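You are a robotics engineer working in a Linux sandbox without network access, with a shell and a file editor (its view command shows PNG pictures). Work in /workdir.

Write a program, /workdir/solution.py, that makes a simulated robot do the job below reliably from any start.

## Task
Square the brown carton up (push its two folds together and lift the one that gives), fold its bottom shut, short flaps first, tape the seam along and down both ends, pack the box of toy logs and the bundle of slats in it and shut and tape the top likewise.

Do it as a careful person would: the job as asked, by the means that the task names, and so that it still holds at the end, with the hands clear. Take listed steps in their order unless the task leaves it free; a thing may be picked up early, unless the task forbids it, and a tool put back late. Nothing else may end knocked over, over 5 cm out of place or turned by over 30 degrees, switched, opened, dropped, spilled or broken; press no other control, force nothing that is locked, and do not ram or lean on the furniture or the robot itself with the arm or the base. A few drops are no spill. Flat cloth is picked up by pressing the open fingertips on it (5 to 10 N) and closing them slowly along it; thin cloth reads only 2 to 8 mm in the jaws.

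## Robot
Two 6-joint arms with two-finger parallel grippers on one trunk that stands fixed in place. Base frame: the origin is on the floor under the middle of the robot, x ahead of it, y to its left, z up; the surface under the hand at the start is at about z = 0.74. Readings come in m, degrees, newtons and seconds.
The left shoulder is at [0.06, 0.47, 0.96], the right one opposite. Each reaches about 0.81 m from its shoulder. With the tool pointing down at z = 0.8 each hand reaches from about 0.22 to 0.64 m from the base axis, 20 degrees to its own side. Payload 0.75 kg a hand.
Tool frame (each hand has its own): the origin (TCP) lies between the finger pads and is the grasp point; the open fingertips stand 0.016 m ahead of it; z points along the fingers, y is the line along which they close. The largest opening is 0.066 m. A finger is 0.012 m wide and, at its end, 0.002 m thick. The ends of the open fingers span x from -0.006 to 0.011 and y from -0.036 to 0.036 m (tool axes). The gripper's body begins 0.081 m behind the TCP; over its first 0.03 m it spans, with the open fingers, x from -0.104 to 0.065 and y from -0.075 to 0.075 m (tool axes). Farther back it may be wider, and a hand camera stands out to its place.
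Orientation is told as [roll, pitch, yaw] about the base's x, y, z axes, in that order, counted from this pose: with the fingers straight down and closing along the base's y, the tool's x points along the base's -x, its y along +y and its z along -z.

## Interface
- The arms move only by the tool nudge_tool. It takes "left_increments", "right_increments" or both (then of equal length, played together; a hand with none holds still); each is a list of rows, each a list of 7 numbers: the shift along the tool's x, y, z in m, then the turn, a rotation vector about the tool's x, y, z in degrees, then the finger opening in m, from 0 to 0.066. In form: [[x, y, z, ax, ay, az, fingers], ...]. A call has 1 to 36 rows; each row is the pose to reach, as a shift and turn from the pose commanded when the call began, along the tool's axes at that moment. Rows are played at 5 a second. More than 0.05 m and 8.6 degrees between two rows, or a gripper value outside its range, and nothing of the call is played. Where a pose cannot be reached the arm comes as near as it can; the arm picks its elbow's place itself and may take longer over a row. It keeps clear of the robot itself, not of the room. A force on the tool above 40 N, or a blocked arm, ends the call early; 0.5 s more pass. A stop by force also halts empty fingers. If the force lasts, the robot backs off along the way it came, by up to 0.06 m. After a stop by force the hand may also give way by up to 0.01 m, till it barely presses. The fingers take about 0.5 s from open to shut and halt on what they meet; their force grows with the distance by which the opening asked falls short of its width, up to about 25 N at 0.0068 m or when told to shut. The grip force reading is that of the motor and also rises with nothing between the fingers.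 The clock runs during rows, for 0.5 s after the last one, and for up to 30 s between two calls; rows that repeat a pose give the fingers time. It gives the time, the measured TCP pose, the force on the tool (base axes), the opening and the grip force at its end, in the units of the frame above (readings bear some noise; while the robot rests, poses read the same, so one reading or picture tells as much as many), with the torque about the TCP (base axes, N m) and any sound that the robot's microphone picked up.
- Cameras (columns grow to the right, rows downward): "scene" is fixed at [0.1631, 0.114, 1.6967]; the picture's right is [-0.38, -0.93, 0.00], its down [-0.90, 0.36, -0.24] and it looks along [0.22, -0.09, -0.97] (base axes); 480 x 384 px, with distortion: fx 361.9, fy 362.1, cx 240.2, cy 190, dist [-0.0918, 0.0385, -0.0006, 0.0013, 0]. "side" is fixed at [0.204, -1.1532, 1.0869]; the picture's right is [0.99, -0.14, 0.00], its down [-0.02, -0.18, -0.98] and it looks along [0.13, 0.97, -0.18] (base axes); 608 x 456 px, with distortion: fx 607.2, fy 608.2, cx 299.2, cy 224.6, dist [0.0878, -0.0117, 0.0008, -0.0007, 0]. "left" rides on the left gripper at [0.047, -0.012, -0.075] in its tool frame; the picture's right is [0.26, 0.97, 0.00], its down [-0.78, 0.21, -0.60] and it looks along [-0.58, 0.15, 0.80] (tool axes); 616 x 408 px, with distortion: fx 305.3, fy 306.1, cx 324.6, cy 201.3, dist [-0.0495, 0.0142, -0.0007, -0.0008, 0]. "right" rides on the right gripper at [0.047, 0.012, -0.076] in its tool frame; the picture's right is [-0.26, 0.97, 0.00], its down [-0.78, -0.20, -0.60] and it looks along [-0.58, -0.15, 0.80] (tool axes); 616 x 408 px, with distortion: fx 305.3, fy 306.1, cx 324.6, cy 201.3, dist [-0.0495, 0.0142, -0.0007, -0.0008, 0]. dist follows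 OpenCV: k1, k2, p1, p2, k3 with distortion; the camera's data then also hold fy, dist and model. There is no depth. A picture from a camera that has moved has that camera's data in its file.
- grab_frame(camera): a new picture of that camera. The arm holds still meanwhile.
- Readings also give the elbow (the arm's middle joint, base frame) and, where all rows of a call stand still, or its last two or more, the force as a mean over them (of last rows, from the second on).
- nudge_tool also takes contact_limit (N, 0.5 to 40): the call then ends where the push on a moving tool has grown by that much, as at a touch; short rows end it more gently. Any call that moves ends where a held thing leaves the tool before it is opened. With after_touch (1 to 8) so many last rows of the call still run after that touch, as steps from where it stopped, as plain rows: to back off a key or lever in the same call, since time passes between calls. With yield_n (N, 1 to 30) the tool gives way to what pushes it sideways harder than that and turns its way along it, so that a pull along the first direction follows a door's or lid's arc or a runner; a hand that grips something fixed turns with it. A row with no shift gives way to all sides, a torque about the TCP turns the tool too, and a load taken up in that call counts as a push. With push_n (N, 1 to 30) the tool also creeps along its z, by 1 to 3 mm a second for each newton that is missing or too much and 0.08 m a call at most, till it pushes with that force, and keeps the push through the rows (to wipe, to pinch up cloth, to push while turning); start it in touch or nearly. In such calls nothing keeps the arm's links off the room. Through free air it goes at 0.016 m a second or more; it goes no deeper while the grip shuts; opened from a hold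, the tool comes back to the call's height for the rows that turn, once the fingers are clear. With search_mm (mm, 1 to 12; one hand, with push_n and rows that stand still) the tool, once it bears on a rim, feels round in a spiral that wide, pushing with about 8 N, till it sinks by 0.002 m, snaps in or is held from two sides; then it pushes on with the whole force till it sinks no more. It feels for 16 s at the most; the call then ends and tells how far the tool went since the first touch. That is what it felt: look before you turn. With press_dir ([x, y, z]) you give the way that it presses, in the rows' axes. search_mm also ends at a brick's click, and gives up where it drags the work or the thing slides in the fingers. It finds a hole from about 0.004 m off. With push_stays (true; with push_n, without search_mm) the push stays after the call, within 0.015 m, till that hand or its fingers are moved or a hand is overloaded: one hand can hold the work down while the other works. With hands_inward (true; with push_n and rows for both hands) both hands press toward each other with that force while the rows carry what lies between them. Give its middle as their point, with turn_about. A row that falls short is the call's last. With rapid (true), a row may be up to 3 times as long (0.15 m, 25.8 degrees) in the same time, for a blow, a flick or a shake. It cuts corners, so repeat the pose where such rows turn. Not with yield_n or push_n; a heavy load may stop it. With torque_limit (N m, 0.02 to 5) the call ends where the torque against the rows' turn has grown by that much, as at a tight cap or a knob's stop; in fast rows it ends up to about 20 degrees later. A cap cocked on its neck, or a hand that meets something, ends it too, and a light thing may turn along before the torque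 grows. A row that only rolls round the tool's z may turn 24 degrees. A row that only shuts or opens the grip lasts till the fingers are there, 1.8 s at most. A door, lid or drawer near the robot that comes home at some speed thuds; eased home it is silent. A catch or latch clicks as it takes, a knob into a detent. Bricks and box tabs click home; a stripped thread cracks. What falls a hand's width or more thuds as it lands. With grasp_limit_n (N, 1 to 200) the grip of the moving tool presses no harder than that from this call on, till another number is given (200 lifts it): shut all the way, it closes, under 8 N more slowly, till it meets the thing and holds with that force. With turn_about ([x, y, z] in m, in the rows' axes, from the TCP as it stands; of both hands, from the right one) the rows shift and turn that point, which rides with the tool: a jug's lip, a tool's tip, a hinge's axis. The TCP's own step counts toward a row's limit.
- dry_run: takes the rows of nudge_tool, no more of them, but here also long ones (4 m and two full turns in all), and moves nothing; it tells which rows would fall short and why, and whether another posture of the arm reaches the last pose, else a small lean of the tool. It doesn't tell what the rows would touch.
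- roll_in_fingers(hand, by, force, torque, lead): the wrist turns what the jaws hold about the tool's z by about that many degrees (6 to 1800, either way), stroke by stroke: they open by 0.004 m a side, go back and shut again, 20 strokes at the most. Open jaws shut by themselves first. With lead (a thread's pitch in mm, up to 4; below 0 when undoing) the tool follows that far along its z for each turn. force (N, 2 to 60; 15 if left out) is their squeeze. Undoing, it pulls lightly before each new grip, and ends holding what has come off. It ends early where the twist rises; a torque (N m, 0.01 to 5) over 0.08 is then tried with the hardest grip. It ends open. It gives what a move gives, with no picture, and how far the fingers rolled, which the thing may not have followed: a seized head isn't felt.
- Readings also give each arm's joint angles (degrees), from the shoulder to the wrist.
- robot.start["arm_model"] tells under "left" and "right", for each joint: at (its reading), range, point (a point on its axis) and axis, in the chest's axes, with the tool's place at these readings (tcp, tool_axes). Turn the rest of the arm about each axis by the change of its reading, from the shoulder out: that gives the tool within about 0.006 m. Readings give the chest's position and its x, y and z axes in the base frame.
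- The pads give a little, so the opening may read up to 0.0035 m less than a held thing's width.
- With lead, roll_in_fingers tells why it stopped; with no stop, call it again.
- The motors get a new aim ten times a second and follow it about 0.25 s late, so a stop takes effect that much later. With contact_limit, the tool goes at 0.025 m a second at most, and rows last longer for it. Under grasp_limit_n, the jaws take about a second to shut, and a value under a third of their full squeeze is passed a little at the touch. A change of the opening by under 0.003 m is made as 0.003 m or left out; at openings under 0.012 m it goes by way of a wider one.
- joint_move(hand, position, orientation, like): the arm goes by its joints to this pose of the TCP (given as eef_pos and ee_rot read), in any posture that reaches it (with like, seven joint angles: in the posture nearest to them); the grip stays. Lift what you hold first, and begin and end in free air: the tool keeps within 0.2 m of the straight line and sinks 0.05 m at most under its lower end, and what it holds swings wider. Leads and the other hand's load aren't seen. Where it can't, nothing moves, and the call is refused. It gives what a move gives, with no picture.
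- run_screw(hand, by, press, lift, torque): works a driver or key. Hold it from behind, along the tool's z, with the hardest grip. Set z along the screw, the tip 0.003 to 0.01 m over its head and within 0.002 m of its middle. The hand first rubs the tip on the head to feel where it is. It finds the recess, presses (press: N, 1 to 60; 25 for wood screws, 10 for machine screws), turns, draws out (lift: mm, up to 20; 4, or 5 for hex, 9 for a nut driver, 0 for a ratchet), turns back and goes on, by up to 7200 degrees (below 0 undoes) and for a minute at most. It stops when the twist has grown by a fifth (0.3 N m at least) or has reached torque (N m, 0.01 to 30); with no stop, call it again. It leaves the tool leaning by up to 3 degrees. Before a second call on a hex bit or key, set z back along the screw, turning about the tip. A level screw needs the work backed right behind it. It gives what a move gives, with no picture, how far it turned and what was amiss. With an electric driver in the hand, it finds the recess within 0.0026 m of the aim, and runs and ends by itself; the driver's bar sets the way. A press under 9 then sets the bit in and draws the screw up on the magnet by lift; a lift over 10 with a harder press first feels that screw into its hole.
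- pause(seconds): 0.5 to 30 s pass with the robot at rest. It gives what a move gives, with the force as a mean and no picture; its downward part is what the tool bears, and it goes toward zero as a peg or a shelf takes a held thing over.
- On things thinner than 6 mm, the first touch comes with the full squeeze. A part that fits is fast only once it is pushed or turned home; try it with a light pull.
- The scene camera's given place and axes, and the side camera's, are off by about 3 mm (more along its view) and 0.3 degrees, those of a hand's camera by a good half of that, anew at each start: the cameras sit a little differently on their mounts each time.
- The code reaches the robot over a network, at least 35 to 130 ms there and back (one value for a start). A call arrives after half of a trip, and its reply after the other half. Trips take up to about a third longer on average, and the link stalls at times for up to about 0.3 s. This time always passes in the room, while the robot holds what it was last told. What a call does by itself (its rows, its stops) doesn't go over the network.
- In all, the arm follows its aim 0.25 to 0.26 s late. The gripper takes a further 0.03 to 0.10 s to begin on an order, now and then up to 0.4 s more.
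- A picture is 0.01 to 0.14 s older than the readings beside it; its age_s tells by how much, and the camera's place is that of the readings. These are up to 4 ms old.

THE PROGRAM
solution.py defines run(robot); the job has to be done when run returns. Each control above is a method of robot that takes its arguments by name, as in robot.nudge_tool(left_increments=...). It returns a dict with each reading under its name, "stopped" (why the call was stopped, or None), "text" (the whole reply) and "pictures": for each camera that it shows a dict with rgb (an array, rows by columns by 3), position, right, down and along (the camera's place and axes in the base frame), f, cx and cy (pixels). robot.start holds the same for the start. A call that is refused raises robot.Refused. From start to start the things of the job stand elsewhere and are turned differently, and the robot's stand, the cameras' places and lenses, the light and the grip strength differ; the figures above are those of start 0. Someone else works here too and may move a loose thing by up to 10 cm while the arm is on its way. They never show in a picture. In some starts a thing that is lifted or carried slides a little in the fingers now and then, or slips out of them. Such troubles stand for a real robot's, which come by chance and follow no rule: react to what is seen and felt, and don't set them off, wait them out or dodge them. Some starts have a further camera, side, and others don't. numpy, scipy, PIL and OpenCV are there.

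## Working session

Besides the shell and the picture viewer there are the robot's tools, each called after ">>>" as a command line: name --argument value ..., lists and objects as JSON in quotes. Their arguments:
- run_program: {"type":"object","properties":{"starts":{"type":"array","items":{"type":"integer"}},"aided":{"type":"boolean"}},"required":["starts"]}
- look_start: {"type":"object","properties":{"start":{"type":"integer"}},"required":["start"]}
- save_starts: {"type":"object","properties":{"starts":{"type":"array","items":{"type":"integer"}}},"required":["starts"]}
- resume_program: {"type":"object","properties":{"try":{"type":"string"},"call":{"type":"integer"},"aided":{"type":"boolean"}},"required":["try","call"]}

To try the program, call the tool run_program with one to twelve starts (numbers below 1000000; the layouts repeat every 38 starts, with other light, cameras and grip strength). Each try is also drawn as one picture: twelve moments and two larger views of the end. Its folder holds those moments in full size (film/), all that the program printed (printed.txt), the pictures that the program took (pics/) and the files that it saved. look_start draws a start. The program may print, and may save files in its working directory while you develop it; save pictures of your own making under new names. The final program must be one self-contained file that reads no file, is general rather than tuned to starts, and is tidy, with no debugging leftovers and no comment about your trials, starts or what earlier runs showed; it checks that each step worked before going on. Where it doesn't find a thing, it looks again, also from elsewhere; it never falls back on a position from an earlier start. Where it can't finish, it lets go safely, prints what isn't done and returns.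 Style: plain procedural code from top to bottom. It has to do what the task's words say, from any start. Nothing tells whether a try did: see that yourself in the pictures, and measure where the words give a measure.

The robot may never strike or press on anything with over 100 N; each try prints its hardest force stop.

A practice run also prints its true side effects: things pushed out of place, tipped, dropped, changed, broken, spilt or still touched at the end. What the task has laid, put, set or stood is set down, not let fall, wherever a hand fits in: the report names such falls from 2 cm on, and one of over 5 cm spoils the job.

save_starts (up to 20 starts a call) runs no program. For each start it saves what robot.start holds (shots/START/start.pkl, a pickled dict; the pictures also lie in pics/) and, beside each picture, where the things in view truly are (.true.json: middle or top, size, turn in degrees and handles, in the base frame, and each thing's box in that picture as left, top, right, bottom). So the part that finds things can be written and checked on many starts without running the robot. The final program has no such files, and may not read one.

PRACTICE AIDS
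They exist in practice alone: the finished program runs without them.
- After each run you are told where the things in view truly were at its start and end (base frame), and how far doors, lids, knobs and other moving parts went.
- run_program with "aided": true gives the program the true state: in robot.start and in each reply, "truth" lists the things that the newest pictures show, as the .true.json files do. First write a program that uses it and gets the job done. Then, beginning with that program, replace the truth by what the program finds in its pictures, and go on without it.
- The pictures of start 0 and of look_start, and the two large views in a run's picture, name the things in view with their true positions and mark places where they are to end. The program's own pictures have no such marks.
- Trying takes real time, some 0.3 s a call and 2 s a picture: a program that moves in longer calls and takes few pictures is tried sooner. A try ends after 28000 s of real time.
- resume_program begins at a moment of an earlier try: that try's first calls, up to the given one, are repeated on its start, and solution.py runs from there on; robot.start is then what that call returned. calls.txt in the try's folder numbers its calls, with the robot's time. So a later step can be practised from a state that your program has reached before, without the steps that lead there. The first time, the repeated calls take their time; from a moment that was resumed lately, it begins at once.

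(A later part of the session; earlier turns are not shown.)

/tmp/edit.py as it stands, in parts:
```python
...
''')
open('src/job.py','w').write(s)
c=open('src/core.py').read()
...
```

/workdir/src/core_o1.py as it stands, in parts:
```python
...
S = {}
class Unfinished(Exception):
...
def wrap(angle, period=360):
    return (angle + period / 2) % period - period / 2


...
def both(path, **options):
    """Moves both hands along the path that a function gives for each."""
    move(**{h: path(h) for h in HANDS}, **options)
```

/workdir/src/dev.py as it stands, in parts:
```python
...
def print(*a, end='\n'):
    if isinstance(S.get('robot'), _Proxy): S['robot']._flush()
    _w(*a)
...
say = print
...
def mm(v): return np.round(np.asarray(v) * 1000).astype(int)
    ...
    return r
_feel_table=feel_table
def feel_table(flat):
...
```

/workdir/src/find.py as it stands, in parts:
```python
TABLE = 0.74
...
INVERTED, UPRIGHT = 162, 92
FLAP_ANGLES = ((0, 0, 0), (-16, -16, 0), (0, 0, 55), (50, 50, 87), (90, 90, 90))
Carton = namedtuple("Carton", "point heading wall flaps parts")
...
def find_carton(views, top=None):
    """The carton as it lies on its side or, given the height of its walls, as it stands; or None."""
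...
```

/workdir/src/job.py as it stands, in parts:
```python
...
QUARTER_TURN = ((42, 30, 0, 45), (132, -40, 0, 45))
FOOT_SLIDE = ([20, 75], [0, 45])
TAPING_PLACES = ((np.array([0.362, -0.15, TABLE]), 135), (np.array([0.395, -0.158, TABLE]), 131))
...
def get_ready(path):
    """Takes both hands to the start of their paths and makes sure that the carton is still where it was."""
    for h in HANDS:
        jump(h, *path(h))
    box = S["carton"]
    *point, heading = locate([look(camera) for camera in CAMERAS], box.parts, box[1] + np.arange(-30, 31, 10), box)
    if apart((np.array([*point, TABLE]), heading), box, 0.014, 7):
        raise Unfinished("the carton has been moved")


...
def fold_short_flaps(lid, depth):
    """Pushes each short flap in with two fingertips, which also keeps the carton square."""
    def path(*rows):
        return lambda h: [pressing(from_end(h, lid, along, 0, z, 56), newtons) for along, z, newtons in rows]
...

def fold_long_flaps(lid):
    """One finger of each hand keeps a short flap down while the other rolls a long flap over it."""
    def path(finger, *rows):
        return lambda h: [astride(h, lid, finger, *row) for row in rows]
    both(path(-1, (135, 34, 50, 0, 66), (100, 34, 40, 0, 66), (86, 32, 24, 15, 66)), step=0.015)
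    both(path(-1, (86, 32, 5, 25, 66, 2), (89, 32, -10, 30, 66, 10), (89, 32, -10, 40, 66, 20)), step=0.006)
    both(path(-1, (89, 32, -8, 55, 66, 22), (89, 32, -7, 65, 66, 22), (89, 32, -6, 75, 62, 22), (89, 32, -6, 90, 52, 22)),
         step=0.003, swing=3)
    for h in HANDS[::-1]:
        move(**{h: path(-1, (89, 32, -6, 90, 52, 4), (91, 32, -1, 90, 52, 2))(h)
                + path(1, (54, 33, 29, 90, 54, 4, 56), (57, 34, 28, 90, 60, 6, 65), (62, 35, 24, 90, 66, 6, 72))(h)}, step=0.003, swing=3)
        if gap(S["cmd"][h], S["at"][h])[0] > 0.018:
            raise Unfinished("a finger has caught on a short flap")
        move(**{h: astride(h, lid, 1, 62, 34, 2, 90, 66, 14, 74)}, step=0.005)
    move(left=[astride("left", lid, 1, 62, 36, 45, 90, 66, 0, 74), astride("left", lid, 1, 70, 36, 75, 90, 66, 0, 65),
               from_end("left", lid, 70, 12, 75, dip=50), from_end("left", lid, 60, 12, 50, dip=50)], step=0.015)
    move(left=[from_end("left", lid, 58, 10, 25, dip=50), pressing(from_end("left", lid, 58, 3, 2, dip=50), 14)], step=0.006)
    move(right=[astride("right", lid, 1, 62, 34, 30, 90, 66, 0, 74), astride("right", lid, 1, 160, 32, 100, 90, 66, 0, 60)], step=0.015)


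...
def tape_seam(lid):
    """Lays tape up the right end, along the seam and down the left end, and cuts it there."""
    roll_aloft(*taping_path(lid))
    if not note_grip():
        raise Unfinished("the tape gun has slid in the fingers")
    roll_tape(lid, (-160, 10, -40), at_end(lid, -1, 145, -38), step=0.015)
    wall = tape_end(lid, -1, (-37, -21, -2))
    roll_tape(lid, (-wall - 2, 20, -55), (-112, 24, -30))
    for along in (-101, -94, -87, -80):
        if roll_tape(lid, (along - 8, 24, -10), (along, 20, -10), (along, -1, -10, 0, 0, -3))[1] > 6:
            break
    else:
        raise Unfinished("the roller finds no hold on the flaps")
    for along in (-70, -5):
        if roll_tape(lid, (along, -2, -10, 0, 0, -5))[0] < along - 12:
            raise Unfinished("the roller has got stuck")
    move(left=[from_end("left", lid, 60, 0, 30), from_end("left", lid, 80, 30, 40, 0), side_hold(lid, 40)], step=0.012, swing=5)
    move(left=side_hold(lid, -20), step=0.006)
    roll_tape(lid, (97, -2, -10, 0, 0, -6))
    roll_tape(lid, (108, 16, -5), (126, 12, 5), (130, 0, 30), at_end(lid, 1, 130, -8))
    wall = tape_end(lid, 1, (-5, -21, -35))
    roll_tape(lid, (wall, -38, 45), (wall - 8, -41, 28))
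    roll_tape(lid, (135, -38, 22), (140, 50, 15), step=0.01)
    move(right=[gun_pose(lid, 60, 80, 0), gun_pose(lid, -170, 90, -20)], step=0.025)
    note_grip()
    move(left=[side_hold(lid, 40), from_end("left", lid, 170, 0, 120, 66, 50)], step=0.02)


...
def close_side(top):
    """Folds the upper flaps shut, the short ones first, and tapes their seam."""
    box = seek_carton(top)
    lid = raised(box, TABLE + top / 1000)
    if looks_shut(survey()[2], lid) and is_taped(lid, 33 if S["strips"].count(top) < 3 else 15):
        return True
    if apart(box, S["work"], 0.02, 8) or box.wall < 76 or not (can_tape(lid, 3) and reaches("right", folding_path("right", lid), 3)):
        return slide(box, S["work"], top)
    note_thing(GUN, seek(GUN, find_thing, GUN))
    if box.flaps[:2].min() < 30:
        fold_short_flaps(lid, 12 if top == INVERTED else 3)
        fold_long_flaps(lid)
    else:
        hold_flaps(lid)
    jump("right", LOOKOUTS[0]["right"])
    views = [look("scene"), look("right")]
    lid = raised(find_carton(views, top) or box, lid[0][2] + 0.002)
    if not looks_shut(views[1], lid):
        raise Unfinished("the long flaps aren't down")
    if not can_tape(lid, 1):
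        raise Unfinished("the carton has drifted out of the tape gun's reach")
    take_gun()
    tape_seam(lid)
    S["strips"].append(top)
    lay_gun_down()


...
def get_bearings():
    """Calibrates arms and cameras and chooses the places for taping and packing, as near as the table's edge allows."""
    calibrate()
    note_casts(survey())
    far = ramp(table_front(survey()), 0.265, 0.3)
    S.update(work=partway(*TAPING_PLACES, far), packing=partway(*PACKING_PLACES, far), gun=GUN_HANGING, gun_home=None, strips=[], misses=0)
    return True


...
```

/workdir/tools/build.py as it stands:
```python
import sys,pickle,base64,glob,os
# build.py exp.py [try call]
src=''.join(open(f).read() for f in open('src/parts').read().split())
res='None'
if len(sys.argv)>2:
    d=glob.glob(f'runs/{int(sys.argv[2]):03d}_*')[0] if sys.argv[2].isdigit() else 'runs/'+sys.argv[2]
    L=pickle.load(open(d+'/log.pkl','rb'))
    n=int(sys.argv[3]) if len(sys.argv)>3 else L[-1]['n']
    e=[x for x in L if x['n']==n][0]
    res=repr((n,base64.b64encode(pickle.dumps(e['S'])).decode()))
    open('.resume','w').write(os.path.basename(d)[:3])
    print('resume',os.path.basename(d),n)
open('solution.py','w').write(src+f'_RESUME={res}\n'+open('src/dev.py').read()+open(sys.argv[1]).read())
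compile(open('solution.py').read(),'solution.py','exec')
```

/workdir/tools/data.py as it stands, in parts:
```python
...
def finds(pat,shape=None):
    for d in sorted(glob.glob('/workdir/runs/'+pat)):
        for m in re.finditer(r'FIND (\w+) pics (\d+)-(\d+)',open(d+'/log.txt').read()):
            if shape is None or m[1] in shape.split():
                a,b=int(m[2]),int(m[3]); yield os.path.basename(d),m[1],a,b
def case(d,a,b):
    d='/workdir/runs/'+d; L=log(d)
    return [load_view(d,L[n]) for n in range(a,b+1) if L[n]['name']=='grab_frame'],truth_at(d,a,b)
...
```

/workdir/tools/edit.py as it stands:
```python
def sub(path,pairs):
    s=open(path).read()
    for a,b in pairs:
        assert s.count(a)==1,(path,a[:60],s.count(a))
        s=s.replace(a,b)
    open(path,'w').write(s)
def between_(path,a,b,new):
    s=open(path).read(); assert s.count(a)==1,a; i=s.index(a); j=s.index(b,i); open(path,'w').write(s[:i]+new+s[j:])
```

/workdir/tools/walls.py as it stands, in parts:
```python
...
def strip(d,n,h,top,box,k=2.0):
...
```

```bash
cd /workdir && cat > tools/rip.py <<'E'
import glob,re,sys
for d in sorted(glob.glob('runs/*'),key=lambda d:(d[5:8],int(d.split('start')[1]))):
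    if int(d[5:8])<int(sys.argv[1]): continue
    try: L=open(d+'/log.txt').read().split('\n')
    except: continue
    top=None; o=None
    for i,l in enumerate(L):
        if l.startswith('== close_side'): top=l.split()[-1]
        if l.startswith('-- tape_seam'): o=''; ph=''
        if o is not None and l.startswith('>>'):
            r=[int(x) for x in l[2:].split('|')[0].split()]; h=l.split('|')[1]
            p='R%d'%r[1] if r[0]<-90 and r[2]<-50 else 'L%d'%r[1] if r[2]>60 else '%d'%r[0]
            if p!=ph: o+=' '+p+':'; ph=p
            o+='*' if 'rip' in h else '.' 
            o+=''.join(w[0].upper() for w in re.findall('[a-z]+',h) if w!='rip')
        if o is not None and (l.startswith('Trouble') or 'IS_TAPED' in l or l.startswith('  SHUT') and 'False' in l):
            print(d[5:].replace('_start','/'),top,re.sub(r'\.{3,}','…',o),l.strip()[:30].replace('IS_TAPED','')); o=None
E
python3 tools/rip.py 97 | cut -c1-170 | sed 's/R-38:\S* //'
```

```text
097/1 162  R-37:..*. R-21:..*. R-2:.*. -112:. -101:* -70:* -5:* 97:* L-8:. L-5:…*. L-21:.*. L-35:..*. 111:.S 140:.  True
097/1 92  R-37:..*. R-21:..*. R-2:… -112:. -101:* -94:* -87:* -80:* Trouble: the roller finds no h
097/1 92  R-37:…*S. R-21:..*S. R-2:.*. -112:. -101:* -70:* -5:* 97:* L-8:. L-5:…*. L-21:..*. L-35:…*. 111:. 140:.S  True
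097/2 162  R-37:.*. R-21:.*. R-2:.*. -112:. -101:* -70:* -5:* 97:* L-8:. L-5:. Trouble: stopped in row 2 (rig
097/2 162  R-37:.*. R-21:.*. R-2:.*. -112:. -101:* -70:* -5:* 97:* L-8:. L-5:…*. L-21:.*. L-35:…*. 107:.S 140:.  True
097/2 92  R-37:…*. R-21:.*. R-2:..*. -112:. -101:* -70:* -5:* 97:* L-8:. L-5:…*. L-21:.*. L-35:…*. 112:.S 140:.  True
097/3 162  R-37:…*. R-21:.*. R-2:.*. -112:. -101:* -70:* -5:* 97:* L-8:. L-5:…*. L-21:.*. L-35:..*. 109:.S 140:.  True
097/3 92  R-37:…*. R-21:..*. R-2:.*. -112:. -101:* -70:* -5:* 97:* L-8:. L-5:…*. L-21:..*. L-35:…*. 108:.S 140:.  True
097/6 162  R-37:.*. R-21:.*. R-2:.*. -112:. -101:. -70:. Trouble: the roller has got st
097/6 162  R-37:.*. R-21:.*. R-2:..*. -112:. -101:* -70:* -5:* 97:* L-8:. L-5:…*. L-21:.*. L-35:… 111:.S 140:.  True
097/6 92  R-37:…*. R-21:..*. R-2:..*. -112:. -101:* -70:* -5:* 97:* L-8:. L-5:…*. L-21:.*. L-35:…*. 110:.S 140:.  True
097/8 162  R-37:…*. R-21:.*. R-2:.*. -112:. -101:* -70:* -5:* 97:* L-8:. L-5:… L-21:*.. L-35:… 102:.S 140:.  True
097/8 92  R-37:…*. R-21:.*. R-2:.*. -112:. -101:* -70:* -5:* 97:* L-8:. L-5:… L-21:… L-35:… 82:. 140:.S Trouble: stopped in row 2 (rig
097/8 92  R-37:…*. R-21:..*. R-2:..*. -112:. -101:* -70:* -5:* 97:* L-8:. L-5:… L-21:**. L-35:…*. 105:.S 140:.  True
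097/11 162  Trouble: the right hand can't 
097/11 162  R-37:..*. R-21:.*. R-2:.*. -112:. -101:* -70:* -5:* 97:* L-8:. L-5:… L-21:… L-35:*… 100:.S 140:. Trouble: stopped in row 13 (ri
097/11 92  R-37:…*. R-21:..*. R-2:.*. -112:. -101:* -70:* -5:* 97:* L-8:. L-5:… L-21:*.. L-35:.*. 110:.S 140:.  True
097/12 162  R-37:.*. R-21:.*. R-2:.*. -112:. -101:* -70:* -5:* 97:* L-8:. L-5:. Trouble: stopped in row 2 (rig
097/12 162  R-37:.*. R-21:.*. R-2:..*. -112:. -101:* -70:* -5:* 97:*S L-8:. L-5:…*. L-21:.*. L-35:… 101:. 140:.S  False
097/12 162  R-37:.*. R-21:..*. R-2:.*. -112:. -101:* -70:* -5:* 97:* L-8:. L-5:…*. L-21:… L-35:… 95:. 140:.  True
097/12 92  R-37:…*S. R-21:..*S. R-2:.*. -112:. -101:* -70:* -5:* 97:* L-8:. L-5:…*. L-21:…*. L-35:…*S. 106:. 140:.S  True
097/15 162  R-37:..*. R-21:.*. R-2:.*. -112:. -101:* -70:* -5:* 97:* L-8:. L-5:…*. L-21:.*. L-35:..*. 108:.S 140:.  True
097/15 92  R-37:…*S. R-21:..*S. R-2:.*. -112:. -101:* -70:* -5:* 97:* L-8:. L-5:…*. L-21:..*. L-35:…*. 110:.S 140:.  True
097/18 162  R-37:..*. R-21:.*. R-2:.*. -112:. -101:* -70:* -5:* 97:* L-8:. L-5:…*. L-21:..*. L-35:..*. 111:.S 140:.  True
097/18 92  R-37:…*. R-21:…*. R-2:..*. -112:. -101:* -70:* -5:* 97:* L-8:. L-5:…*. L-21:..*. L-35:..*S. 111:. 140:.S  True
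097/32 162  R-37:.*. R-21:.*. R-2:.*. -112:. -101:* -70:* -5:* 97:* L-8:. L-5:…*. L-21:..*. L-35:..*. 105:.S 140:. Trouble: the long flaps aren't
099/0 162  R-37:.*. R-21:… R-2:.*. -112:. -101:* -70:* -5:* 97:* L-8:. L-5:…*. L-21:.*. L-35:..*. 110:.S 140:.  True
099/0 92  R-37:…*. R-21:..*. R-2:.*. -112:. -101:* -70:* -5:* 97:* L-8:. L-5:…*. L-21:..*. L-35:…*. 112:.S 140:.  True
099/4 162  R-37:.*. R-21:.*. R-2:.*. -112:. -101:* -70:* -5:* 97:* L-8:. L-5:…*. L-21:..*. L-35:..*. 113:.S 140:.  True
099/4 92  R-37:…*. R-21:.*. R-2:..*. -112:. -101:* -70:* -5:* 97:* L-8:. L-5:…*. L-21:..*. L-35:…*. 109:.S 140:.  True
099/5 162  R-37:..*. R-21:.*. R-2:.*. -112:. -101:* -70:* -5:* 97:* L-8:. L-5:…*. L-21:.*. L-35:…*. 107:.S 140:.  True
099/5 92  R-37:..*. R-21:..*. R-2:.*. -112:. -101:* -70:* -5:* 97:* L-8:. L-5:…*. L-21:.*. L-35:…*. 112:.S 140:.  True
099/7 162  R-37:… R-21:.*. R-2:… -112:. -101:* -94:. -70:* -5:* 97:* L-8:. L-5:…*. L-21:.*. L-35:…*. 107:.S 140:.  True
099/7 92  R-37:…*S. R-21:.*S. R-2:..*. -112:. -101:* -94:* -70:* -5:* 97:* L-8:. L-5:…*. L-21:.*. L-35:…*. 111:.S 140:.  True
099/13 162  R-37:… R-21:… R-2:… -112:. -101:. -94:. -70:. -5:. 97:. Trouble: stopped in row 25 (ri
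099/14 162  R-37:.*. R-21:..*. R-2:.*. -112:. -101:* -70:* -5:* 97:* L-8:. L-5:…*. L-21:.*. L-35:…*. 108:.S 140:.  True
099/14 92  R-37:…*. R-21:.*. R-2:..*. -112:. -101:* -70:* -5:* 97:* L-8:. L-5:…*. L-21:.*. L-35:…*. 110:.S 140:.  True
099/16 162  R-37:..*. R-21:.*. R-2:..*. -112:. -101:* -70:* -5:* 97:* L-8:. L-5:… L-21:**. L-35:… 98:.S 140:.  True
099/16 92  R-37:..*. R-21:..*. R-2:..*. -112:. -101:* -70:* -5:* 97:* L-8:. L-5:… L-21:**. L-35:… 107:.S 140:.  True
099/17 162  R-37:…*. R-21:… R-2:..*. -112:. -101:* -70:* -5:* 97:* L-8:. L-5:… L-21:**. L-35:… 98:.S 140:.  True
099/17 92  R-37:…*. R-21:..*. R-2:.*. -112:. -101:* -70:* -5:* 97:* L-8:. L-5:…*. L-21:.*. L-35:…*. 114:.S 140:.  True
099/20 162  R-37:… R-21:..*. R-2:..*. -112:. -101:. -70:* Trouble: the roller has got st
102/21 162  R-37:…*. R-21:.*. R-2:.*. -112:. -101:* -70:* -5:* 97:* L-8:. L-5:…*. L-21:..*. L-35:…*. 101:.S 140:.  True
102/21 92  R-37:…*. R-21:..*. R-2:.*. -112:. -101:* -70:* -5:* 97:* L-8:. L-5:…*. L-21:.*. L-35:…*. 102:.S 140:.  True
102/22 162  R-37:..*. R-21:.*. R-2:.*. -112:. -101:. -70:. Trouble: the roller has got st
102/22 162  R-37:..*. R-21:.*. R-2:.*. -112:. -101:* -70:. Trouble: the roller has got st
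102/22 162  R-37:..*. R-21:.*. R-2:.*. -112:. -101:* -70:* -5:* 97:* L-8:. L-5:…*. L-21:.*. L-35:..*. 107:.S 140:.  True
102/22 92  R-37:…*. R-21:..*. R-2:.*. -112:. -101:* -70:* -5:* 97:* L-8:. L-5:…*. L-21:.*. L-35:…*. 107:.S 140:.  True
102/23 162  R-37:..*. R-21:.*. R-2:.*. -112:. -101:* -70:* -5:* 97:* L-8:. L-5:…*. L-21:.*. L-35:… 101:.S 140:.  True
102/24 162  R-37:…*. R-21:.*. R-2:.*. -112:. -101:* -70:* -5:* 97:* L-8:. L-5:…*. L-21:.*. L-35:…*. 99:.S 140:.  True
102/25 162  R-37:..*. R-21:.*. R-2:.*. -112:. -101:* -70:* -5:* 97:* L-8:. L-5:…*. L-21:.*. L-35:..*. 103:.S 140:.  True
102/26 162  R-37:.*. R-21:.*. R-2:.*. -112:. -101:* -70:* -5:* 97:* L-8:. L-5:…*. L-21:.*. L-35:… 100:.S 140:.  True
102/26 92  R-37:.*. R-21:..*. R-2:.*. -112:. -101:* -70:* -5:* 97:* L-8:. L-5:…*. L-21:.*. L-35:..*. 107:.S 140:.  True
102/27 162  Trouble: stopped in row 17 (ri
102/28 162  R-37:..*. R-21:.*. R-2:.*. -112:. -101:* -70:* -5:* 97:* L-8:. L-5:… L-21:**. L-35:… 101:.S 140:.  True
102/28 92  R-37:…*. R-21:..*. R-2:.*. -112:. -101:* -70:* -5:* 97:* L-8:. L-5:… L-21:.*. L-35:… 107:.S 140:.  True
102/29 162  R-37:..*. R-21:..*. R-2:.*. -112:. -101:* -70:* -5:* 97:* L-8:. L-5:…*. L-21:.*. L-35:…*. 102:.S 140:.  True
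102/29 92  R-37:.*. R-21:.*. R-2:.*. -112:. -101:* -70:* -5:* 97:* L-8:. L-5:…*. L-21:..*. L-35:…*. 105:.S 140:.  True
102/30 162  R-37:.*. R-21:.*. R-2:.*. -112:. -101:* -70:* -5:* 97:* L-8:. L-5:…*. L-21:.*. L-35:… 104:.S 140:.  True
102/30 92  R-37:..*. R-21:.*. R-2:.*. -112:. -101:* -70:* -5:* 97:* L-8:. L-5:…*. L-21:.*. L-35:…*. 109:.S 140:.  True
102/31 162  R-37:.*. R-21:.*. R-2:.*. -112:. -101:* -70:* -5:* 97:* L-8:. L-5:..*. L-21:.*. L-35:.*. 117:. 140:.  True
102/31 92  R-37:…*. R-21:.*. R-2:.*. -112:. -101:* -70:* -5:* 97:* L-8:. L-5:…*. L-21:..*. L-35:…*. 112:.S 140:.  True
102/33 162  R-37:…*. R-21:.*. R-2:.*. -112:. -101:* -70:* -5:* 97:* L-8:. L-5:…*. L-21:.*. L-35:… 101:.S 140:.  True
102/33 92  R-37:..*. R-21:.*. R-2:.*. -112:. -101:* -70:* -5:* 97:* L-8:. L-5:…*. L-21:.*. L-35:…*. 108:.S 140:.  True
```

```bash
cd /workdir && python3 - <<'E'
import sys; sys.path.insert(0,'tools')
from edit import *
sub('src/find.py',[('(0, 0, 55), (50, 50, 87)','(0, 0, 55), (16, 16, 87), (50, 50, 87)')])
sub('src/job.py',[
('''    if apart((np.array([*point, TABLE]), heading), box, 0.014, 7):
        raise Unfinished("the carton has been moved")
''','''    S["alarms"] += 1
    if apart((np.array([*point, TABLE]), heading), box, 0.015 * S["alarms"], 7 * S["alarms"]):
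        raise Unfinished("the carton has been moved")
    S["alarms"] = 0
'''),
('strips=[], misses=0)','strips=[],\n             misses=0, alarms=0)'),
('def fold_long_flaps(lid):','def fold_long_flaps(lid, depth):'),
('''    both(path(-1, (86, 32, 5, 25, 66, 2), (89, 32, -10, 30, 66, 10), (89, 32, -10, 40, 66, 20)), step=0.006)
    both(path(-1, (89, 32, -8, 55, 66, 22), (89, 32, -7, 65, 66, 22), (89, 32, -6, 75, 62, 22), (89, 32, -6, 90, 52, 22)),
         step=0.003, swing=3)
''','''    both(path(-1, (86, 32, 7, 25, 66, 2), (89, 32, 2 - depth, 30, 66, 10), (89, 32, 2 - depth, 40, 66, 20)), step=0.006)
    both(path(-1, (89, 32, 4 - depth, 55, 66, 22), (89, 32, 5 - depth, 65, 66, 22), (89, 32, 6 - depth, 75, 62, 22),
              (89, 32, 6 - depth, 90, 52, 22)), step=0.003, swing=3)
'''),
('''        fold_short_flaps(lid, 12 if top == INVERTED else 3)
        fold_long_flaps(lid)
''','''        fold_short_flaps(lid, FOLD_DEPTH[top])
        fold_long_flaps(lid, FOLD_DEPTH[top])
'''),
('FOOT_SLIDE = ','FOLD_DEPTH = {INVERTED: 12, UPRIGHT: 4}\nFOOT_SLIDE = '),
('''            raise Unfinished("the roller has got stuck")
''','''            raise Unfinished("the roller has got stuck")
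    if "rip" not in S["heard"]:
        raise Unfinished("no tape is coming off the roll")
'''),
])
sub('src/dev.py',[('''_feel_table=feel_table''','''_apart=apart
def apart(a,b,d,an):
    if abs(d/0.015-round(d/0.015))<1e-6 and an==7*S['alarms']: say('  READY',mm(a[0]-b[0])[:2],round(wrap(a[1]-b[1],180),1))
    return _apart(a,b,d,an)
_feel_table=feel_table''')])
E
cat > tools/tc.py <<'E'
from data import *
import data,collections
seen=collections.Counter()
for pat in ('102_start2[45]','102_start3[01]','099_start[47]'):
  for d,k,a,b in finds(pat,'carton92 carton162'):
    V,T=case(d,a,b)
    g=lambda n:[round(T[x]['now']) for x in T if x.endswith(n+' flap')]
    key=(d,k,b-a,str([np.round(np.array(g(w+(' top' if k=='carton92' else ' bottom')))/10) for w in ('front','back','left')])); seen[key]+=1
    if seen[key]>2 or 'brown carton back wall' not in T['_new'] or 'brown carton' not in T['_new']: continue
    r=find_carton(V,int(k[6:])); c=(np.array(T['brown carton']['centre'])+T['brown carton back wall']['centre'])/2
    side=' top' if k=='carton92' else ' bottom'
    if r: print(d[4:],k,b-a,mm(r[0]-c)[:2],round(r.wall),r.flaps.round(),'true',*[g(w+side) for w in ('front','back','left')],flush=True)
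E
cd tools && time python3 tc.py 2>&1 | sed 's/  */ /g' | tail -70
```

```text
start24 carton162 1 [ 6 15] 94 [89. 90. 90.] true [90] [90] [90]
start24 carton162 2 [ 4 12] 92 [86. 90. 87.] true [90] [90] [90]
start24 carton162 2 [ 4 11] 92 [87. 90. 88.] true [90] [90] [90]
start24 carton92 2 [ 7 11] 88 [20. 24. 84.] true [25] [27] [88]
start24 carton92 2 [ 8 12] 88 [20. 24. 83.] true [25] [27] [88]
start25 carton162 1 [-3 7] 95 [87. 88. 91.] true [90] [90] [90]
start25 carton162 2 [-4 3] 94 [88. 87. 90.] true [90] [90] [90]
start25 carton162 2 [-4 2] 94 [88. 88. 90.] true [90] [90] [90]
start25 carton92 2 [-6 2] 87 [10. 4. 1.] true [7] [17] [87]
start25 carton92 2 [-3 4] 89 [16. 8. 88.] true [7] [17] [87]
start30 carton162 1 [-4 1] 92 [89. 90. 91.] true [90] [90] [90]
start30 carton162 2 [-4 0] 92 [89. 85. 91.] true [90] [90] [90]
start30 carton162 2 [-4 0] 92 [89. 85. 91.] true [90] [90] [90]
start30 carton92 1 [-4 1] 90 [90. 90. 91.] true [90] [90] [90]
start30 carton92 2 [-4 0] 90 [53. 49. 87.] true [90] [90] [90]
start31 carton162 1 [0 1] 92 [89. 90. 91.] true [90] [90] [90]
start31 carton162 2 [0 1] 91 [90. 86. 91.] true [90] [90] [90]
start31 carton162 2 [0 1] 91 [88. 86. 90.] true [90] [90] [90]
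start31 carton92 1 [-1 1] 90 [90. 91. 91.] true [90] [90] [90]
start31 carton92 2 [0 0] 88 [88. 90. 92.] true [90] [90] [90]
start4 carton162 1 [1 1] 93 [87. 89. 91.] true [90] [90] [90]
start4 carton162 2 [ 1 -2] 92 [88. 87. 92.] true [90] [90] [90]
start4 carton162 2 [ 1 -1] 92 [86. 87. 91.] true [90] [90] [90]
start4 carton92 1 [1 0] 89 [92. 91. 91.] true [90] [90] [90]
start4 carton92 2 [ 1 -1] 88 [89. 89. 91.] true [90] [90] [90]
start7 carton162 2 [5 0] 88 [35. 50. 91.] true [35] [36] [85]
start7 carton162 2 [3 0] 88 [32. 30. 86.] true [35] [35] [85]
start7 carton162 1 [6 2] 90 [47. 51. 88.] true [43] [42] [118]
start7 carton162 2 [4 2] 89 [40. 47. 88.] true [42] [37] [86]
start7 carton162 2 [5 0] 88 [39. 53. 91.] true [40] [35] [86]
start7 carton162 1 [6 0] 90 [90. 90. 90.] true [90] [90] [90]
start7 carton162 2 [5 0] 89 [51. 52. 85.] true [90] [90] [90]
start7 carton162 2 [4 0] 88 [53. 52. 86.] true [90] [90] [90]
start7 carton92 1 [8 1] 91 [91. 91. 90.] true [90] [90] [90]
start7 carton92 2 [ 4 -1] 88 [89. 91. 90.] true [90] [90] [90]
real	1m1.546s
user	1m1.229s
sys	0m0.749s
```

```bash
cd /workdir && grep -E "FIND carton92|SHUT|IS_TAPED" runs/102_start30/log.txt | sed 's/  */ /g' | cut -c1-170 | tail -9; python3 tools/build.py exp/m0.py
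```

```text
 IS_TAPED False
 FIND carton92 pics 282-284 [84/0/3 87/0/1 85/0/2] 1.4s -> [ 359 -148] y135 w90 f[-15 -16 -1] err[-5 0] -0.1 || bt=-17 ft=-15 | C[ 364 -148 787] y135 logs[ 377 -162 768 -
 SHUT 1.06 284 True
 IS_TAPED False
 FIND carton92 pics 312-313 [56/0/7 90/0/0] 1.0s -> [ 353 -146] y134 w90 f[90 90 91] err[-4 1] 0.4 || bt=90 ft=90 lt=90 rt=90 lw=91 | C[ 358 -147 787] y134 logs[ 370 -162
 SHUT 1.01 313 True
 FIND carton92 pics 376-378 [93/2/10 95/1/6 86/1/0] 1.7s -> [ 354 -147] y135 w90 f[53 49 87] err[-4 0] -0.1 || bt=90 ft=90 rt=90 | C[ 358 -147 787] y135 gun[ 422 -355 769
 SHUT 1.05 378 True
 IS_TAPED True
```

>>> run_program --starts '[34,35,36,37,47,48,51,57,58,70,24,25]' --aided true

```text
start 34: the program ran to its end; ended at 968 s after 597 calls; force stops 1, the hardest at 45 N; side effects: none; picture: runs/103_start34/film.png
truly, at the start (base frame, m): brown carton middle [0.448, -0.068, 0.742], turned -91.0 degrees; box of toy logs middle [0.335, 0.148, 0.761], turned 7.0 degrees; brown carton inside top [0.409, -0.067, 0.813], turned -91.0 degrees; bundle of slats middle [0.499, 0.132, 0.755], turned 35.0 degrees; brown carton left bottom flap middle [0.372, -0.031, 0.748], turned to 0.0 degrees (shut 90.0, open 0.0); brown carton left wall middle [0.449, -0.033, 0.748], turned to 2.0 degrees (shut 90.0, open 0.0); brown carton front bottom flap middle [0.367, -0.066, 0.742], turned to 0.0 degrees (shut 90.0, open 0.0); brown carton left top flap middle [0.526, -0.034, 0.748], turned to 0.0 degrees (shut 90.0, open 0.0); brown carton front top flap middle [0.53, -0.07, 0.742], turned to 0.0 degrees (shut 90.0, open 0.0); brown carton back bottom flap middle [0.364, -0.206, 0.751], turned to 0.0 degrees (shut 90.0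, open 0.0); brown carton right bottom flap middle [0.368, -0.241, 0.744], turned to -0.0 degrees (shut 90.0, open 0.0); brown carton back wall middle [0.446, -0.208, 0.751], turned to 178.0 degrees (shut 90.0, open 0.0); brown carton right wall middle [0.445, -0.243, 0.744], turned to 2.0 degrees (shut 90.0, open 0.0); brown carton back top flap middle [0.527, -0.209, 0.751], turned to 0.0 degrees (shut 90.0, open 0.0); brown carton right top flap middle [0.522, -0.244, 0.744], turned to -0.0 degrees (shut 90.0, open 0.0)
truly, at the end (base frame, m): brown carton middle [0.401, -0.101, 0.787], turned -44.0 degrees; box of toy logs middle [0.361, -0.165, 0.768], turned -44.0 degrees; brown carton inside top [0.351, -0.153, 0.748], turned -44.0 degrees; bundle of slats middle [0.358, -0.164, 0.804], turned 136.0 degrees; brown carton back top flap middle [0.322, -0.175, 0.833], turned to 89.9 degrees (shut 90.0, open 0.0); brown carton right top flap middle [0.401, -0.199, 0.829], turned to 89.9 degrees (shut 90.0, open 0.0); brown carton front top flap middle [0.376, -0.127, 0.833], turned to 90.3 degrees (shut 90.0, open 0.0); brown carton left top flap middle [0.297, -0.103, 0.829], turned to 89.9 degrees (shut 90.0, open 0.0); brown carton back wall middle [0.297, -0.201, 0.787], turned to 87.7 degrees (shut 90.0, open 0.0); brown carton left wall middle [0.272, -0.077, 0.787], turned to 92.3 degrees (shut 90.0, open 0.0); brown carton right wall middle [0.426, -0.225, 0.787], turned to 92.3 degrees (shut 90.0, open 0.0); red tape gun middle [0.437, -0.344, 0.81], turned -56.0 degrees
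truly, parts that move: brown carton left bottom flap turns from 90 (shut) to 0 (open) degrees: 0 at the start, 0 to 125.9 on the way, 89.7 at the end; brown carton left wall turns from 90 (shut) to 0 (open) degrees: 2 at the start, 2 to 135 on the way, 92.3 at the end; brown carton front bottom flap turns from 90 (shut) to 0 (open) degrees: 0 at the start, 0 to 90.4 on the way, 90 at the end; brown carton left top flap turns from 90 (shut) to 0 (open) degrees: 0 at the start, 0 to 96.8 on the way, 89.9 at the end; brown carton front top flap turns from 90 (shut) to 0 (open) degrees: 0 at the start, -38.3 to 90.3 on the way, 90.3 at the end; brown carton back bottom flap turns from 90 (shut) to 0 (open) degrees: 0 at the start, 0 to 90.3 on the way, 90 at the end; brown carton right bottom flap turns from 90 (shut) to 0 (open) degrees: -0 at the start, -0 to 121.9 on the way, 89.7 at the end; brown carton back wall turns from 90 (shut) to 0 (open) degrees: 178 at the start, 45 to 178 on the way, 87.7 at the end

start 35: the program ran to its end; ended at 756 s after 384 calls; force stops 0; side effects: none; picture: runs/103_start35/film.png
truly, at the start (base frame, m): brown carton middle [0.416, -0.083, 0.742], turned -85.0 degrees; box of toy logs middle [0.415, 0.152, 0.761], turned -59.0 degrees; brown carton inside top [0.377, -0.086, 0.813], turned -85.0 degrees; bundle of slats middle [0.637, 0.129, 0.755], turned 51.0 degrees; brown carton back bottom flap middle [0.348, -0.229, 0.751], turned to 0.0 degrees (shut 90.0, open 0.0); brown carton front bottom flap middle [0.335, -0.09, 0.742], turned to 0.0 degrees (shut 90.0, open 0.0); brown carton left bottom flap middle [0.336, -0.055, 0.748], turned to 0.0 degrees (shut 90.0, open 0.0); brown carton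 right bottom flap middle [0.354, -0.264, 0.744], turned to -0.0 degrees (shut 90.0, open 0.0); brown carton back wall middle [0.429, -0.222, 0.751], turned to 178.0 degrees (shut 90.0, open 0.0); brown carton left wall middle [0.413, -0.048, 0.748], turned to 2.0 degrees (shut 90.0, open 0.0); brown carton right wall middle [0.432, -0.257, 0.744], turned to 2.0 degrees (shut 90.0, open 0.0); brown carton back top flap middle [0.51, -0.215, 0.751], turned to 0.0 degrees (shut 90.0, open 0.0); brown carton front top flap middle [0.497, -0.076, 0.742], turned to 0.0 degrees (shut 90.0, open 0.0); brown carton left top flap middle [0.491, -0.041, 0.748], turned to 0.0 degrees (shut 90.0, open 0.0); brown carton right top flap middle [0.509, -0.25, 0.744], turned to -0.0 degrees (shut 90.0, open 0.0); red tape gun middle [0.455, -0.425, 0.769], turned 1.0 degrees
truly, at the end (base frame, m): brown carton middle [0.41, -0.094, 0.787], turned -48.0 degrees; box of toy logs middle [0.368, -0.157, 0.768], turned -49.0 degrees; brown carton inside top [0.357, -0.142, 0.748], turned -48.0 degrees; bundle of slats middle [0.365, -0.156, 0.804], turned -49.0 degrees; brown carton right top flap middle [0.405, -0.197, 0.829], turned to 89.9 degrees (shut 90.0, open 0.0); red tape gun middle [0.454, -0.439, 0.769], turned -6.0 degrees; brown carton right wall middle [0.429, -0.223, 0.787], turned to 88.4 degrees (shut 90.0, open 0.0); brown carton back top flap middle [0.332, -0.169, 0.833], turned to 90.0 degrees (shut 90.0, open 0.0); brown carton front top flap middle [0.384, -0.118, 0.833], turned to 90.2 degrees (shut 90.0, open 0.0); brown carton back wall middle [0.305, -0.193, 0.787], turned to 91.6 degrees (shut 90.0, open 0.0)
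truly, parts that move: brown carton back bottom flap turns from 90 (shut) to 0 (open) degrees: 0 at the start, 0 to 90.3 on the way, 90 at the end; brown carton front bottom flap turns from 90 (shut) to 0 (open) degrees: 0 at the start, 0 to 90.4 on the way, 90 at the end; brown carton left bottom flap turns from 90 (shut) to 0 (open) degrees: 0 at the start, 0 to 125.5 on the way, 89.7 at the end; brown carton right bottom flap turns from 90 (shut) to 0 (open) degrees: -0 at the start, -0 to 114.6 on the way, 89.7 at the end; brown carton back wall turns from 90 (shut) to 0 (open) degrees: 178 at the start, 45 to 178 on the way, 91.6 at the end; brown carton left wall turns from 90 (shut) to 0 (open) degrees: 2 at the start, 2 to 135.1 on the way, 88.4 at the end; brown carton right wall turns from 90 (shut) to 0 (open) degrees: 2 at the start, 2 to 135.1 on the way, 88.4 at the end; brown carton back top flap turns from 90 (shut) to 0 (open) degrees: 0 at the start, -40.9 to 90.4 on the way, 90 at the end

start 36: the program ran to its end; ended at 1096 s after 593 calls; force stops 0; side effects: none; picture: runs/103_start36/film.png
truly, at the start (base frame, m): brown carton middle [0.437, 0.04, 0.742], turned -90.0 degrees; box of toy logs middle [0.388, 0.241, 0.761], turned -43.0 degrees; brown carton inside top [0.397, 0.04, 0.813], turned -90.0 degrees; bundle of slats middle [0.554, 0.267, 0.755], turned -27.0 degrees; brown carton left wall middle [0.437, 0.075, 0.748], turned to 2.0 degrees (shut 90.0, open 0.0); brown carton left bottom flap middle [0.36, 0.075, 0.748], turned to 0.0 degrees (shut 90.0, open 0.0); brown carton left top flap middle [0.514, 0.075, 0.748], turned to 0.0 degrees (shut 90.0, open 0.0); brown carton front bottom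 flap middle [0.356, 0.04, 0.742], turned to 0.0 degrees (shut 90.0, open 0.0); brown carton back bottom flap middle [0.356, -0.1, 0.751], turned to 0.0 degrees (shut 90.0, open 0.0); brown carton front top flap middle [0.518, 0.04, 0.742], turned to 0.0 degrees (shut 90.0, open 0.0); brown carton right bottom flap middle [0.36, -0.135, 0.744], turned to -0.0 degrees (shut 90.0, open 0.0); brown carton back wall middle [0.437, -0.1, 0.751], turned to 178.0 degrees (shut 90.0, open 0.0); brown carton right wall middle [0.437, -0.135, 0.744], turned to 2.0 degrees (shut 90.0, open 0.0); brown carton back top flap middle [0.518, -0.1, 0.751], turned to 0.0 degrees (shut 90.0, open 0.0); brown carton right top flap middle [0.514, -0.135, 0.744], turned to -0.0 degrees (shut 90.0, open 0.0)
truly, at the end (base frame, m): brown carton middle [0.413, -0.096, 0.787], turned -49.0 degrees; box of toy logs middle [0.372, -0.162, 0.768], turned -51.0 degrees; brown carton inside top [0.358, -0.143, 0.748], turned -49.0 degrees; bundle of slats middle [0.37, -0.161, 0.804], turned -50.0 degrees; brown carton right top flap middle [0.406, -0.2, 0.829], turned to 89.8 degrees (shut 90.0, open 0.0); red tape gun middle [0.442, -0.315, 0.769], turned -2.0 degrees; brown carton right wall middle [0.43, -0.226, 0.787], turned to 88.0 degrees (shut 90.0, open 0.0); brown carton back top flap middle [0.334, -0.171, 0.833], turned to 89.9 degrees (shut 90.0, open 0.0); brown carton front top flap middle [0.386, -0.12, 0.833], turned to 90.2 degrees (shut 90.0, open 0.0); brown carton back wall middle [0.307, -0.194, 0.787], turned to 92.0 degrees (shut 90.0, open 0.0)
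truly, parts that move: brown carton left wall turns from 90 (shut) to 0 (open) degrees: 2 at the start, 2 to 135 on the way, 88 at the end; brown carton left bottom flap turns from 90 (shut) to 0 (open) degrees: 0 at the start, 0 to 123.2 on the way, 89.7 at the end; brown carton left top flap turns from 90 (shut) to 0 (open) degrees: 0 at the start, -0.1 to 96.7 on the way, 89.8 at the end; brown carton front bottom flap turns from 90 (shut) to 0 (open) degrees: 0 at the start, 0 to 90.4 on the way, 90 at the end; brown carton back bottom flap turns from 90 (shut) to 0 (open) degrees: 0 at the start, 0 to 90.3 on the way, 90 at the end; brown carton front top flap turns from 90 (shut) to 0 (open) degrees: 0 at the start, -38.1 to 90.3 on the way, 90.2 at the end; brown carton right bottom flap turns from 90 (shut) to 0 (open) degrees: -0 at the start, -0 to 115.2 on the way, 89.7 at the end; brown carton back wall turns from 90 (shut) to 0 (open) degrees: 178 at the start, 45 to 178 on the way, 92 at the end

start 37: the program ran to its end; ended at 1212 s after 678 calls; force stops 1, the hardest at 40 N; side effects: none; picture: runs/103_start37/film.png
truly, at the start (base frame, m): box of toy logs middle [0.383, 0.118, 0.761], turned 106.0 degrees; brown carton inside top [0.332, -0.069, 0.813], turned -91.0 degrees; bundle of slats middle [0.518, 0.118, 0.755], turned 33.0 degrees; packing scale tare button middle [0.285, 0.741, 0.899], slid to -0.0 (shut 0.0, open 0.002); packing scale middle [0.23, 0.827, 0.889], turned 0.0 degrees; brown carton back wall middle [0.37, -0.209, 0.751], turned to 178.0 degrees (shut 90.0, open 0.0); brown carton right wall middle [0.37, -0.245, 0.744], turned to 2.0 degrees (shut 90.0, open 0.0); brown carton back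 top flap middle [0.452, -0.21, 0.751], turned to 0.0 degrees (shut 90.0, open 0.0); brown carton back bottom flap middle [0.289, -0.208, 0.751], turned to 0.0 degrees (shut 90.0, open 0.0); brown carton right top flap middle [0.447, -0.245, 0.744], turned to -0.0 degrees (shut 90.0, open 0.0); brown carton right bottom flap middle [0.293, -0.244, 0.744], turned to -0.0 degrees (shut 90.0, open 0.0); brown carton left wall middle [0.372, -0.034, 0.748], turned to 2.0 degrees (shut 90.0, open 0.0); brown carton front top flap middle [0.453, -0.07, 0.742], turned to 0.0 degrees (shut 90.0, open 0.0); brown carton front bottom flap middle [0.291, -0.069, 0.742], turned to 0.0 degrees (shut 90.0, open 0.0); brown carton left top flap middle [0.45, -0.035, 0.748], turned to 0.0 degrees (shut 90.0, open 0.0); brown carton left bottom flap middle [0.295, -0.033, 0.748], turned to 0.0 degrees (shut 90.0, open 0.0)
truly, at the end (base frame, m): brown carton middle [0.37, -0.082, 0.788], turned -42.0 degrees; box of toy logs middle [0.328, -0.142, 0.768], turned 138.0 degrees; brown carton inside top [0.321, -0.135, 0.748], turned -42.0 degrees; bundle of slats middle [0.328, -0.143, 0.805], turned 138.0 degrees; brown carton left top flap middle [0.266, -0.086, 0.83], turned to 89.7 degrees (shut 90.0, open 0.0); brown carton right top flap middle [0.373, -0.18, 0.83], turned to 89.7 degrees (shut 90.0, open 0.0); brown carton left wall middle [0.24, -0.061, 0.788], turned to 92.2 degrees (shut 90.0, open 0.0); brown carton right wall middle [0.398, -0.206, 0.788], turned to 92.2 degrees (shut 90.0, open 0.0); brown carton front top flap middle [0.346, -0.109, 0.833], turned to 89.7 degrees (shut 90.0, open 0.0); brown carton back top flap middle [0.293, -0.158, 0.833], turned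 to 89.7 degrees (shut 90.0, open 0.0); brown carton left bottom flap middle [0.266, -0.086, 0.746], turned to 89.7 degrees (shut 90.0, open 0.0); brown carton back wall middle [0.269, -0.184, 0.787], turned to 87.8 degrees (shut 90.0, open 0.0); brown carton right bottom flap middle [0.373, -0.18, 0.746], turned to 89.7 degrees (shut 90.0, open 0.0); red tape gun middle [0.47, -0.417, 0.769], turned 0.0 degrees; brown carton front bottom flap middle [0.346, -0.109, 0.742], turned to 89.9 degrees (shut 90.0, open 0.0); brown carton back bottom flap middle [0.293, -0.158, 0.742], turned to 89.9 degrees (shut 90.0, open 0.0)
truly, parts that move: packing scale tare button slides from 0 (shut) to 2 (open) mm: -0 at the start, -0 to -0 on the way, -0 at the end; brown carton back wall turns from 90 (shut) to 0 (open) degrees: 178 at the start, 45 to 178 on the way, 87.8 at the end; brown carton right wall turns from 90 (shut) to 0 (open) degrees: 2 at the start, 2 to 135.1 on the way, 92.2 at the end; brown carton back top flap turns from 90 (shut) to 0 (open) degrees: 0 at the start, -39.8 to 90.4 on the way, 89.7 at the end; brown carton back bottom flap turns from 90 (shut) to 0 (open) degrees: 0 at the start, 0 to 90.3 on the way, 89.9 at the end; brown carton right top flap turns from 90 (shut) to 0 (open) degrees: -0 at the start, -0 to 96.6 on the way, 89.7 at the end; brown carton right bottom flap turns from 90 (shut) to 0 (open) degrees: -0 at the start, -0 to 122.3 on the way, 89.7 at the end; brown carton left wall turns from 90 (shut) to 0 (open) degrees: 2 at the start, 2 to 135.1 on the way, 92.2 at the end

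start 47: the program ran to its end; ended at 931 s after 483 calls; force stops 0; side effects: none; picture: runs/103_start47/film.png
truly, at the start (base frame, m): brown carton middle [0.47, -0.034, 0.742], turned -83.0 degrees; box of toy logs middle [0.404, 0.237, 0.761], turned 0.0 degrees; brown carton inside top [0.431, -0.039, 0.813], turned -83.0 degrees; bundle of slats middle [0.434, 0.17, 0.755], turned 3.0 degrees; brown carton back bottom flap middle [0.406, -0.183, 0.751], turned to 0.0 degrees (shut 90.0, open 0.0); brown carton front bottom flap middle [0.389, -0.044, 0.742], turned to 0.0 degrees (shut 90.0, open 0.0); brown carton left bottom flap middle [0.389, -0.009, 0.748], turned to 0.0 degrees (shut 90.0, open 0.0); brown carton right bottom flap middle [0.415, -0.217, 0.744], turned to -0.0 degrees (shut 90.0, open 0.0); brown carton left wall middle [0.466, 0.001, 0.748], turned to 2.0 degrees (shut 90.0, open 0.0); brown carton back wall middle [0.487, -0.173, 0.751], turned to 178.0 degrees (shut 90.0, open 0.0); brown carton left top flap middle [0.542, 0.01, 0.748], turned to 0.0 degrees (shut 90.0, open 0.0); brown carton back top flap middle [0.568, -0.163, 0.751], turned to 0.0 degrees (shut 90.0, open 0.0); brown carton front top flap middle [0.551, -0.024, 0.742], turned to 0.0 degrees (shut 90.0, open 0.0); brown carton right top flap middle [0.568, -0.198, 0.744], turned to -0.0 degrees (shut 90.0, open 0.0); red tape gun middle [0.435, -0.359, 0.769], turned -8.0 degrees; carton leaflet middle [0.715, -0.038, 0.873], turned -84.0 degrees
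truly, at the end (base frame, m): brown carton middle [0.411, -0.104, 0.787], turned -43.0 degrees; box of toy logs middle [0.371, -0.166, 0.768], turned -43.0 degrees; brown carton inside top [0.362, -0.156, 0.748], turned -43.0 degrees; bundle of slats middle [0.372, -0.166, 0.804], turned -43.0 degrees; brown carton right top flap middle [0.413, -0.201, 0.829], turned to 89.9 degrees (shut 90.0, open 0.0); red tape gun middle [0.433, -0.352, 0.769], turned -7.0 degrees; brown carton right wall middle [0.438, -0.227, 0.787], turned to 92.5 degrees (shut 90.0, open 0.0); brown carton back top flap middle [0.333, -0.178, 0.833], turned to 89.9 degrees (shut 90.0, open 0.0); brown carton front top flap middle [0.387, -0.13, 0.833], turned to 90.2 degrees (shut 90.0, open 0.0); brown carton back wall middle [0.309, -0.205, 0.787], turned to 87.5 degrees (shut 90.0, open 0.0)
truly, parts that move: brown carton back bottom flap turns from 90 (shut) to 0 (open) degrees: 0 at the start, 0 to 90.3 on the way, 90 at the end; brown carton front bottom flap turns from 90 (shut) to 0 (open) degrees: 0 at the start, 0 to 90.4 on the way, 90 at the end; brown carton left bottom flap turns from 90 (shut) to 0 (open) degrees: 0 at the start, 0 to 125.6 on the way, 89.7 at the end; brown carton right bottom flap turns from 90 (shut) to 0 (open) degrees: -0 at the start, -0 to 119 on the way, 89.7 at the end; brown carton left wall turns from 90 (shut) to 0 (open) degrees: 2 at the start, 2 to 135.1 on the way, 92.5 at the end; brown carton back wall turns from 90 (shut) to 0 (open) degrees: 178 at the start, 45 to 178 on the way, 87.5 at the end; brown carton left top flap turns from 90 (shut) to 0 (open) degrees: 0 at the start, 0 to 96.7 on the way, 89.9 at the end; brown carton back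 top flap turns from 90 (shut) to 0 (open) degrees: 0 at the start, -40.7 to 90.4 on the way, 89.9 at the end

start 48: the program ran to its end; ended at 1090 s after 577 calls; force stops 0; side effects: none; picture: runs/103_start48/film.png
truly, at the start (base frame, m): brown carton middle [0.487, -0.06, 0.742], turned -90.0 degrees; box of toy logs middle [0.408, 0.164, 0.761], turned -151.0 degrees; brown carton inside top [0.447, -0.06, 0.813], turned -90.0 degrees; bundle of slats middle [0.603, 0.158, 0.755], turned 6.0 degrees; packing scale tare button middle [0.335, 0.741, 0.899], slid to -0.0 (shut 0.0, open 0.002); packing scale middle [0.28, 0.827, 0.889], turned 0.0 degrees; brown carton front bottom flap middle [0.406, -0.06, 0.742], turned to 0.0 degrees (shut 90.0, open 0.0); brown carton left bottom flap middle [0.41, -0.025, 0.748], turned to 0.0 degrees (shut 90.0, open 0.0); brown carton back bottom flap middle [0.406, -0.2, 0.751], turned to 0.0 degrees (shut 90.0, open 0.0); brown carton right bottom flap middle [0.41, -0.235, 0.744], turned to -0.0 degrees (shut 90.0, open 0.0); brown carton left wall middle [0.487, -0.025, 0.748], turned to 2.0 degrees (shut 90.0, open 0.0); brown carton back wall middle [0.487, -0.2, 0.751], turned to 178.0 degrees (shut 90.0, open 0.0); brown carton left top flap middle [0.564, -0.025, 0.748], turned to 0.0 degrees (shut 90.0, open 0.0); brown carton front top flap middle [0.568, -0.06, 0.742], turned to 0.0 degrees (shut 90.0, open 0.0); brown carton back top flap middle [0.568, -0.2, 0.751], turned to 0.0 degrees (shut 90.0, open 0.0); red tape gun middle [0.506, -0.415, 0.769], turned 0.0 degrees
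truly, at the end (base frame, m): brown carton middle [0.427, -0.116, 0.787], turned -45.0 degrees; box of toy logs middle [0.387, -0.178, 0.768], turned -42.0 degrees; brown carton inside top [0.376, -0.167, 0.748], turned -45.0 degrees; bundle of slats middle [0.389, -0.18, 0.804], turned -41.0 degrees; brown carton right top flap middle [0.426, -0.214, 0.829], turned to 89.7 degrees (shut 90.0, open 0.0); brown carton back top flap middle [0.347, -0.189, 0.833], turned to 89.9 degrees (shut 90.0, open 0.0); red tape gun middle [0.514, -0.416, 0.769], turned -2.0 degrees; brown carton right wall middle [0.45, -0.24, 0.787], turned to 92.2 degrees (shut 90.0, open 0.0); brown carton front top flap middle [0.402, -0.141, 0.833], turned to 90.1 degrees (shut 90.0, open 0.0); brown carton back wall middle [0.322, -0.214, 0.787], turned to 87.8 degrees (shut 90.0, open 0.0); brown carton left top flap middle [0.323, -0.116, 0.829], turned to 89.7 degrees (shut 90.0, open 0.0); brown carton right bottom flap middle [0.426, -0.214, 0.745], turned to 89.7 degrees (shut 90.0, open 0.0)
truly, parts that move: packing scale tare button slides from 0 (shut) to 2 (open) mm: -0 at the start, -0 to -0 on the way, -0 at the end; brown carton front bottom flap turns from 90 (shut) to 0 (open) degrees: 0 at the start, 0 to 90.4 on the way, 90 at the end; brown carton left bottom flap turns from 90 (shut) to 0 (open) degrees: 0 at the start, 0 to 124 on the way, 89.7 at the end; brown carton back bottom flap turns from 90 (shut) to 0 (open) degrees: 0 at the start, 0 to 90.3 on the way, 90 at the end; brown carton right bottom flap turns from 90 (shut) to 0 (open) degrees: -0 at the start, -0 to 123.3 on the way, 89.7 at the end; brown carton left wall turns from 90 (shut) to 0 (open)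 degrees: 2 at the start, 2 to 135.1 on the way, 92.2 at the end; brown carton back wall turns from 90 (shut) to 0 (open) degrees: 178 at the start, 45 to 178 on the way, 87.8 at the end; brown carton left top flap turns from 90 (shut) to 0 (open) degrees: 0 at the start, -0.1 to 96.6 on the way, 89.7 at the end

start 51: the program ran to its end; ended at 926 s after 483 calls; force stops 0; side effects: none; picture: runs/103_start51/film.png
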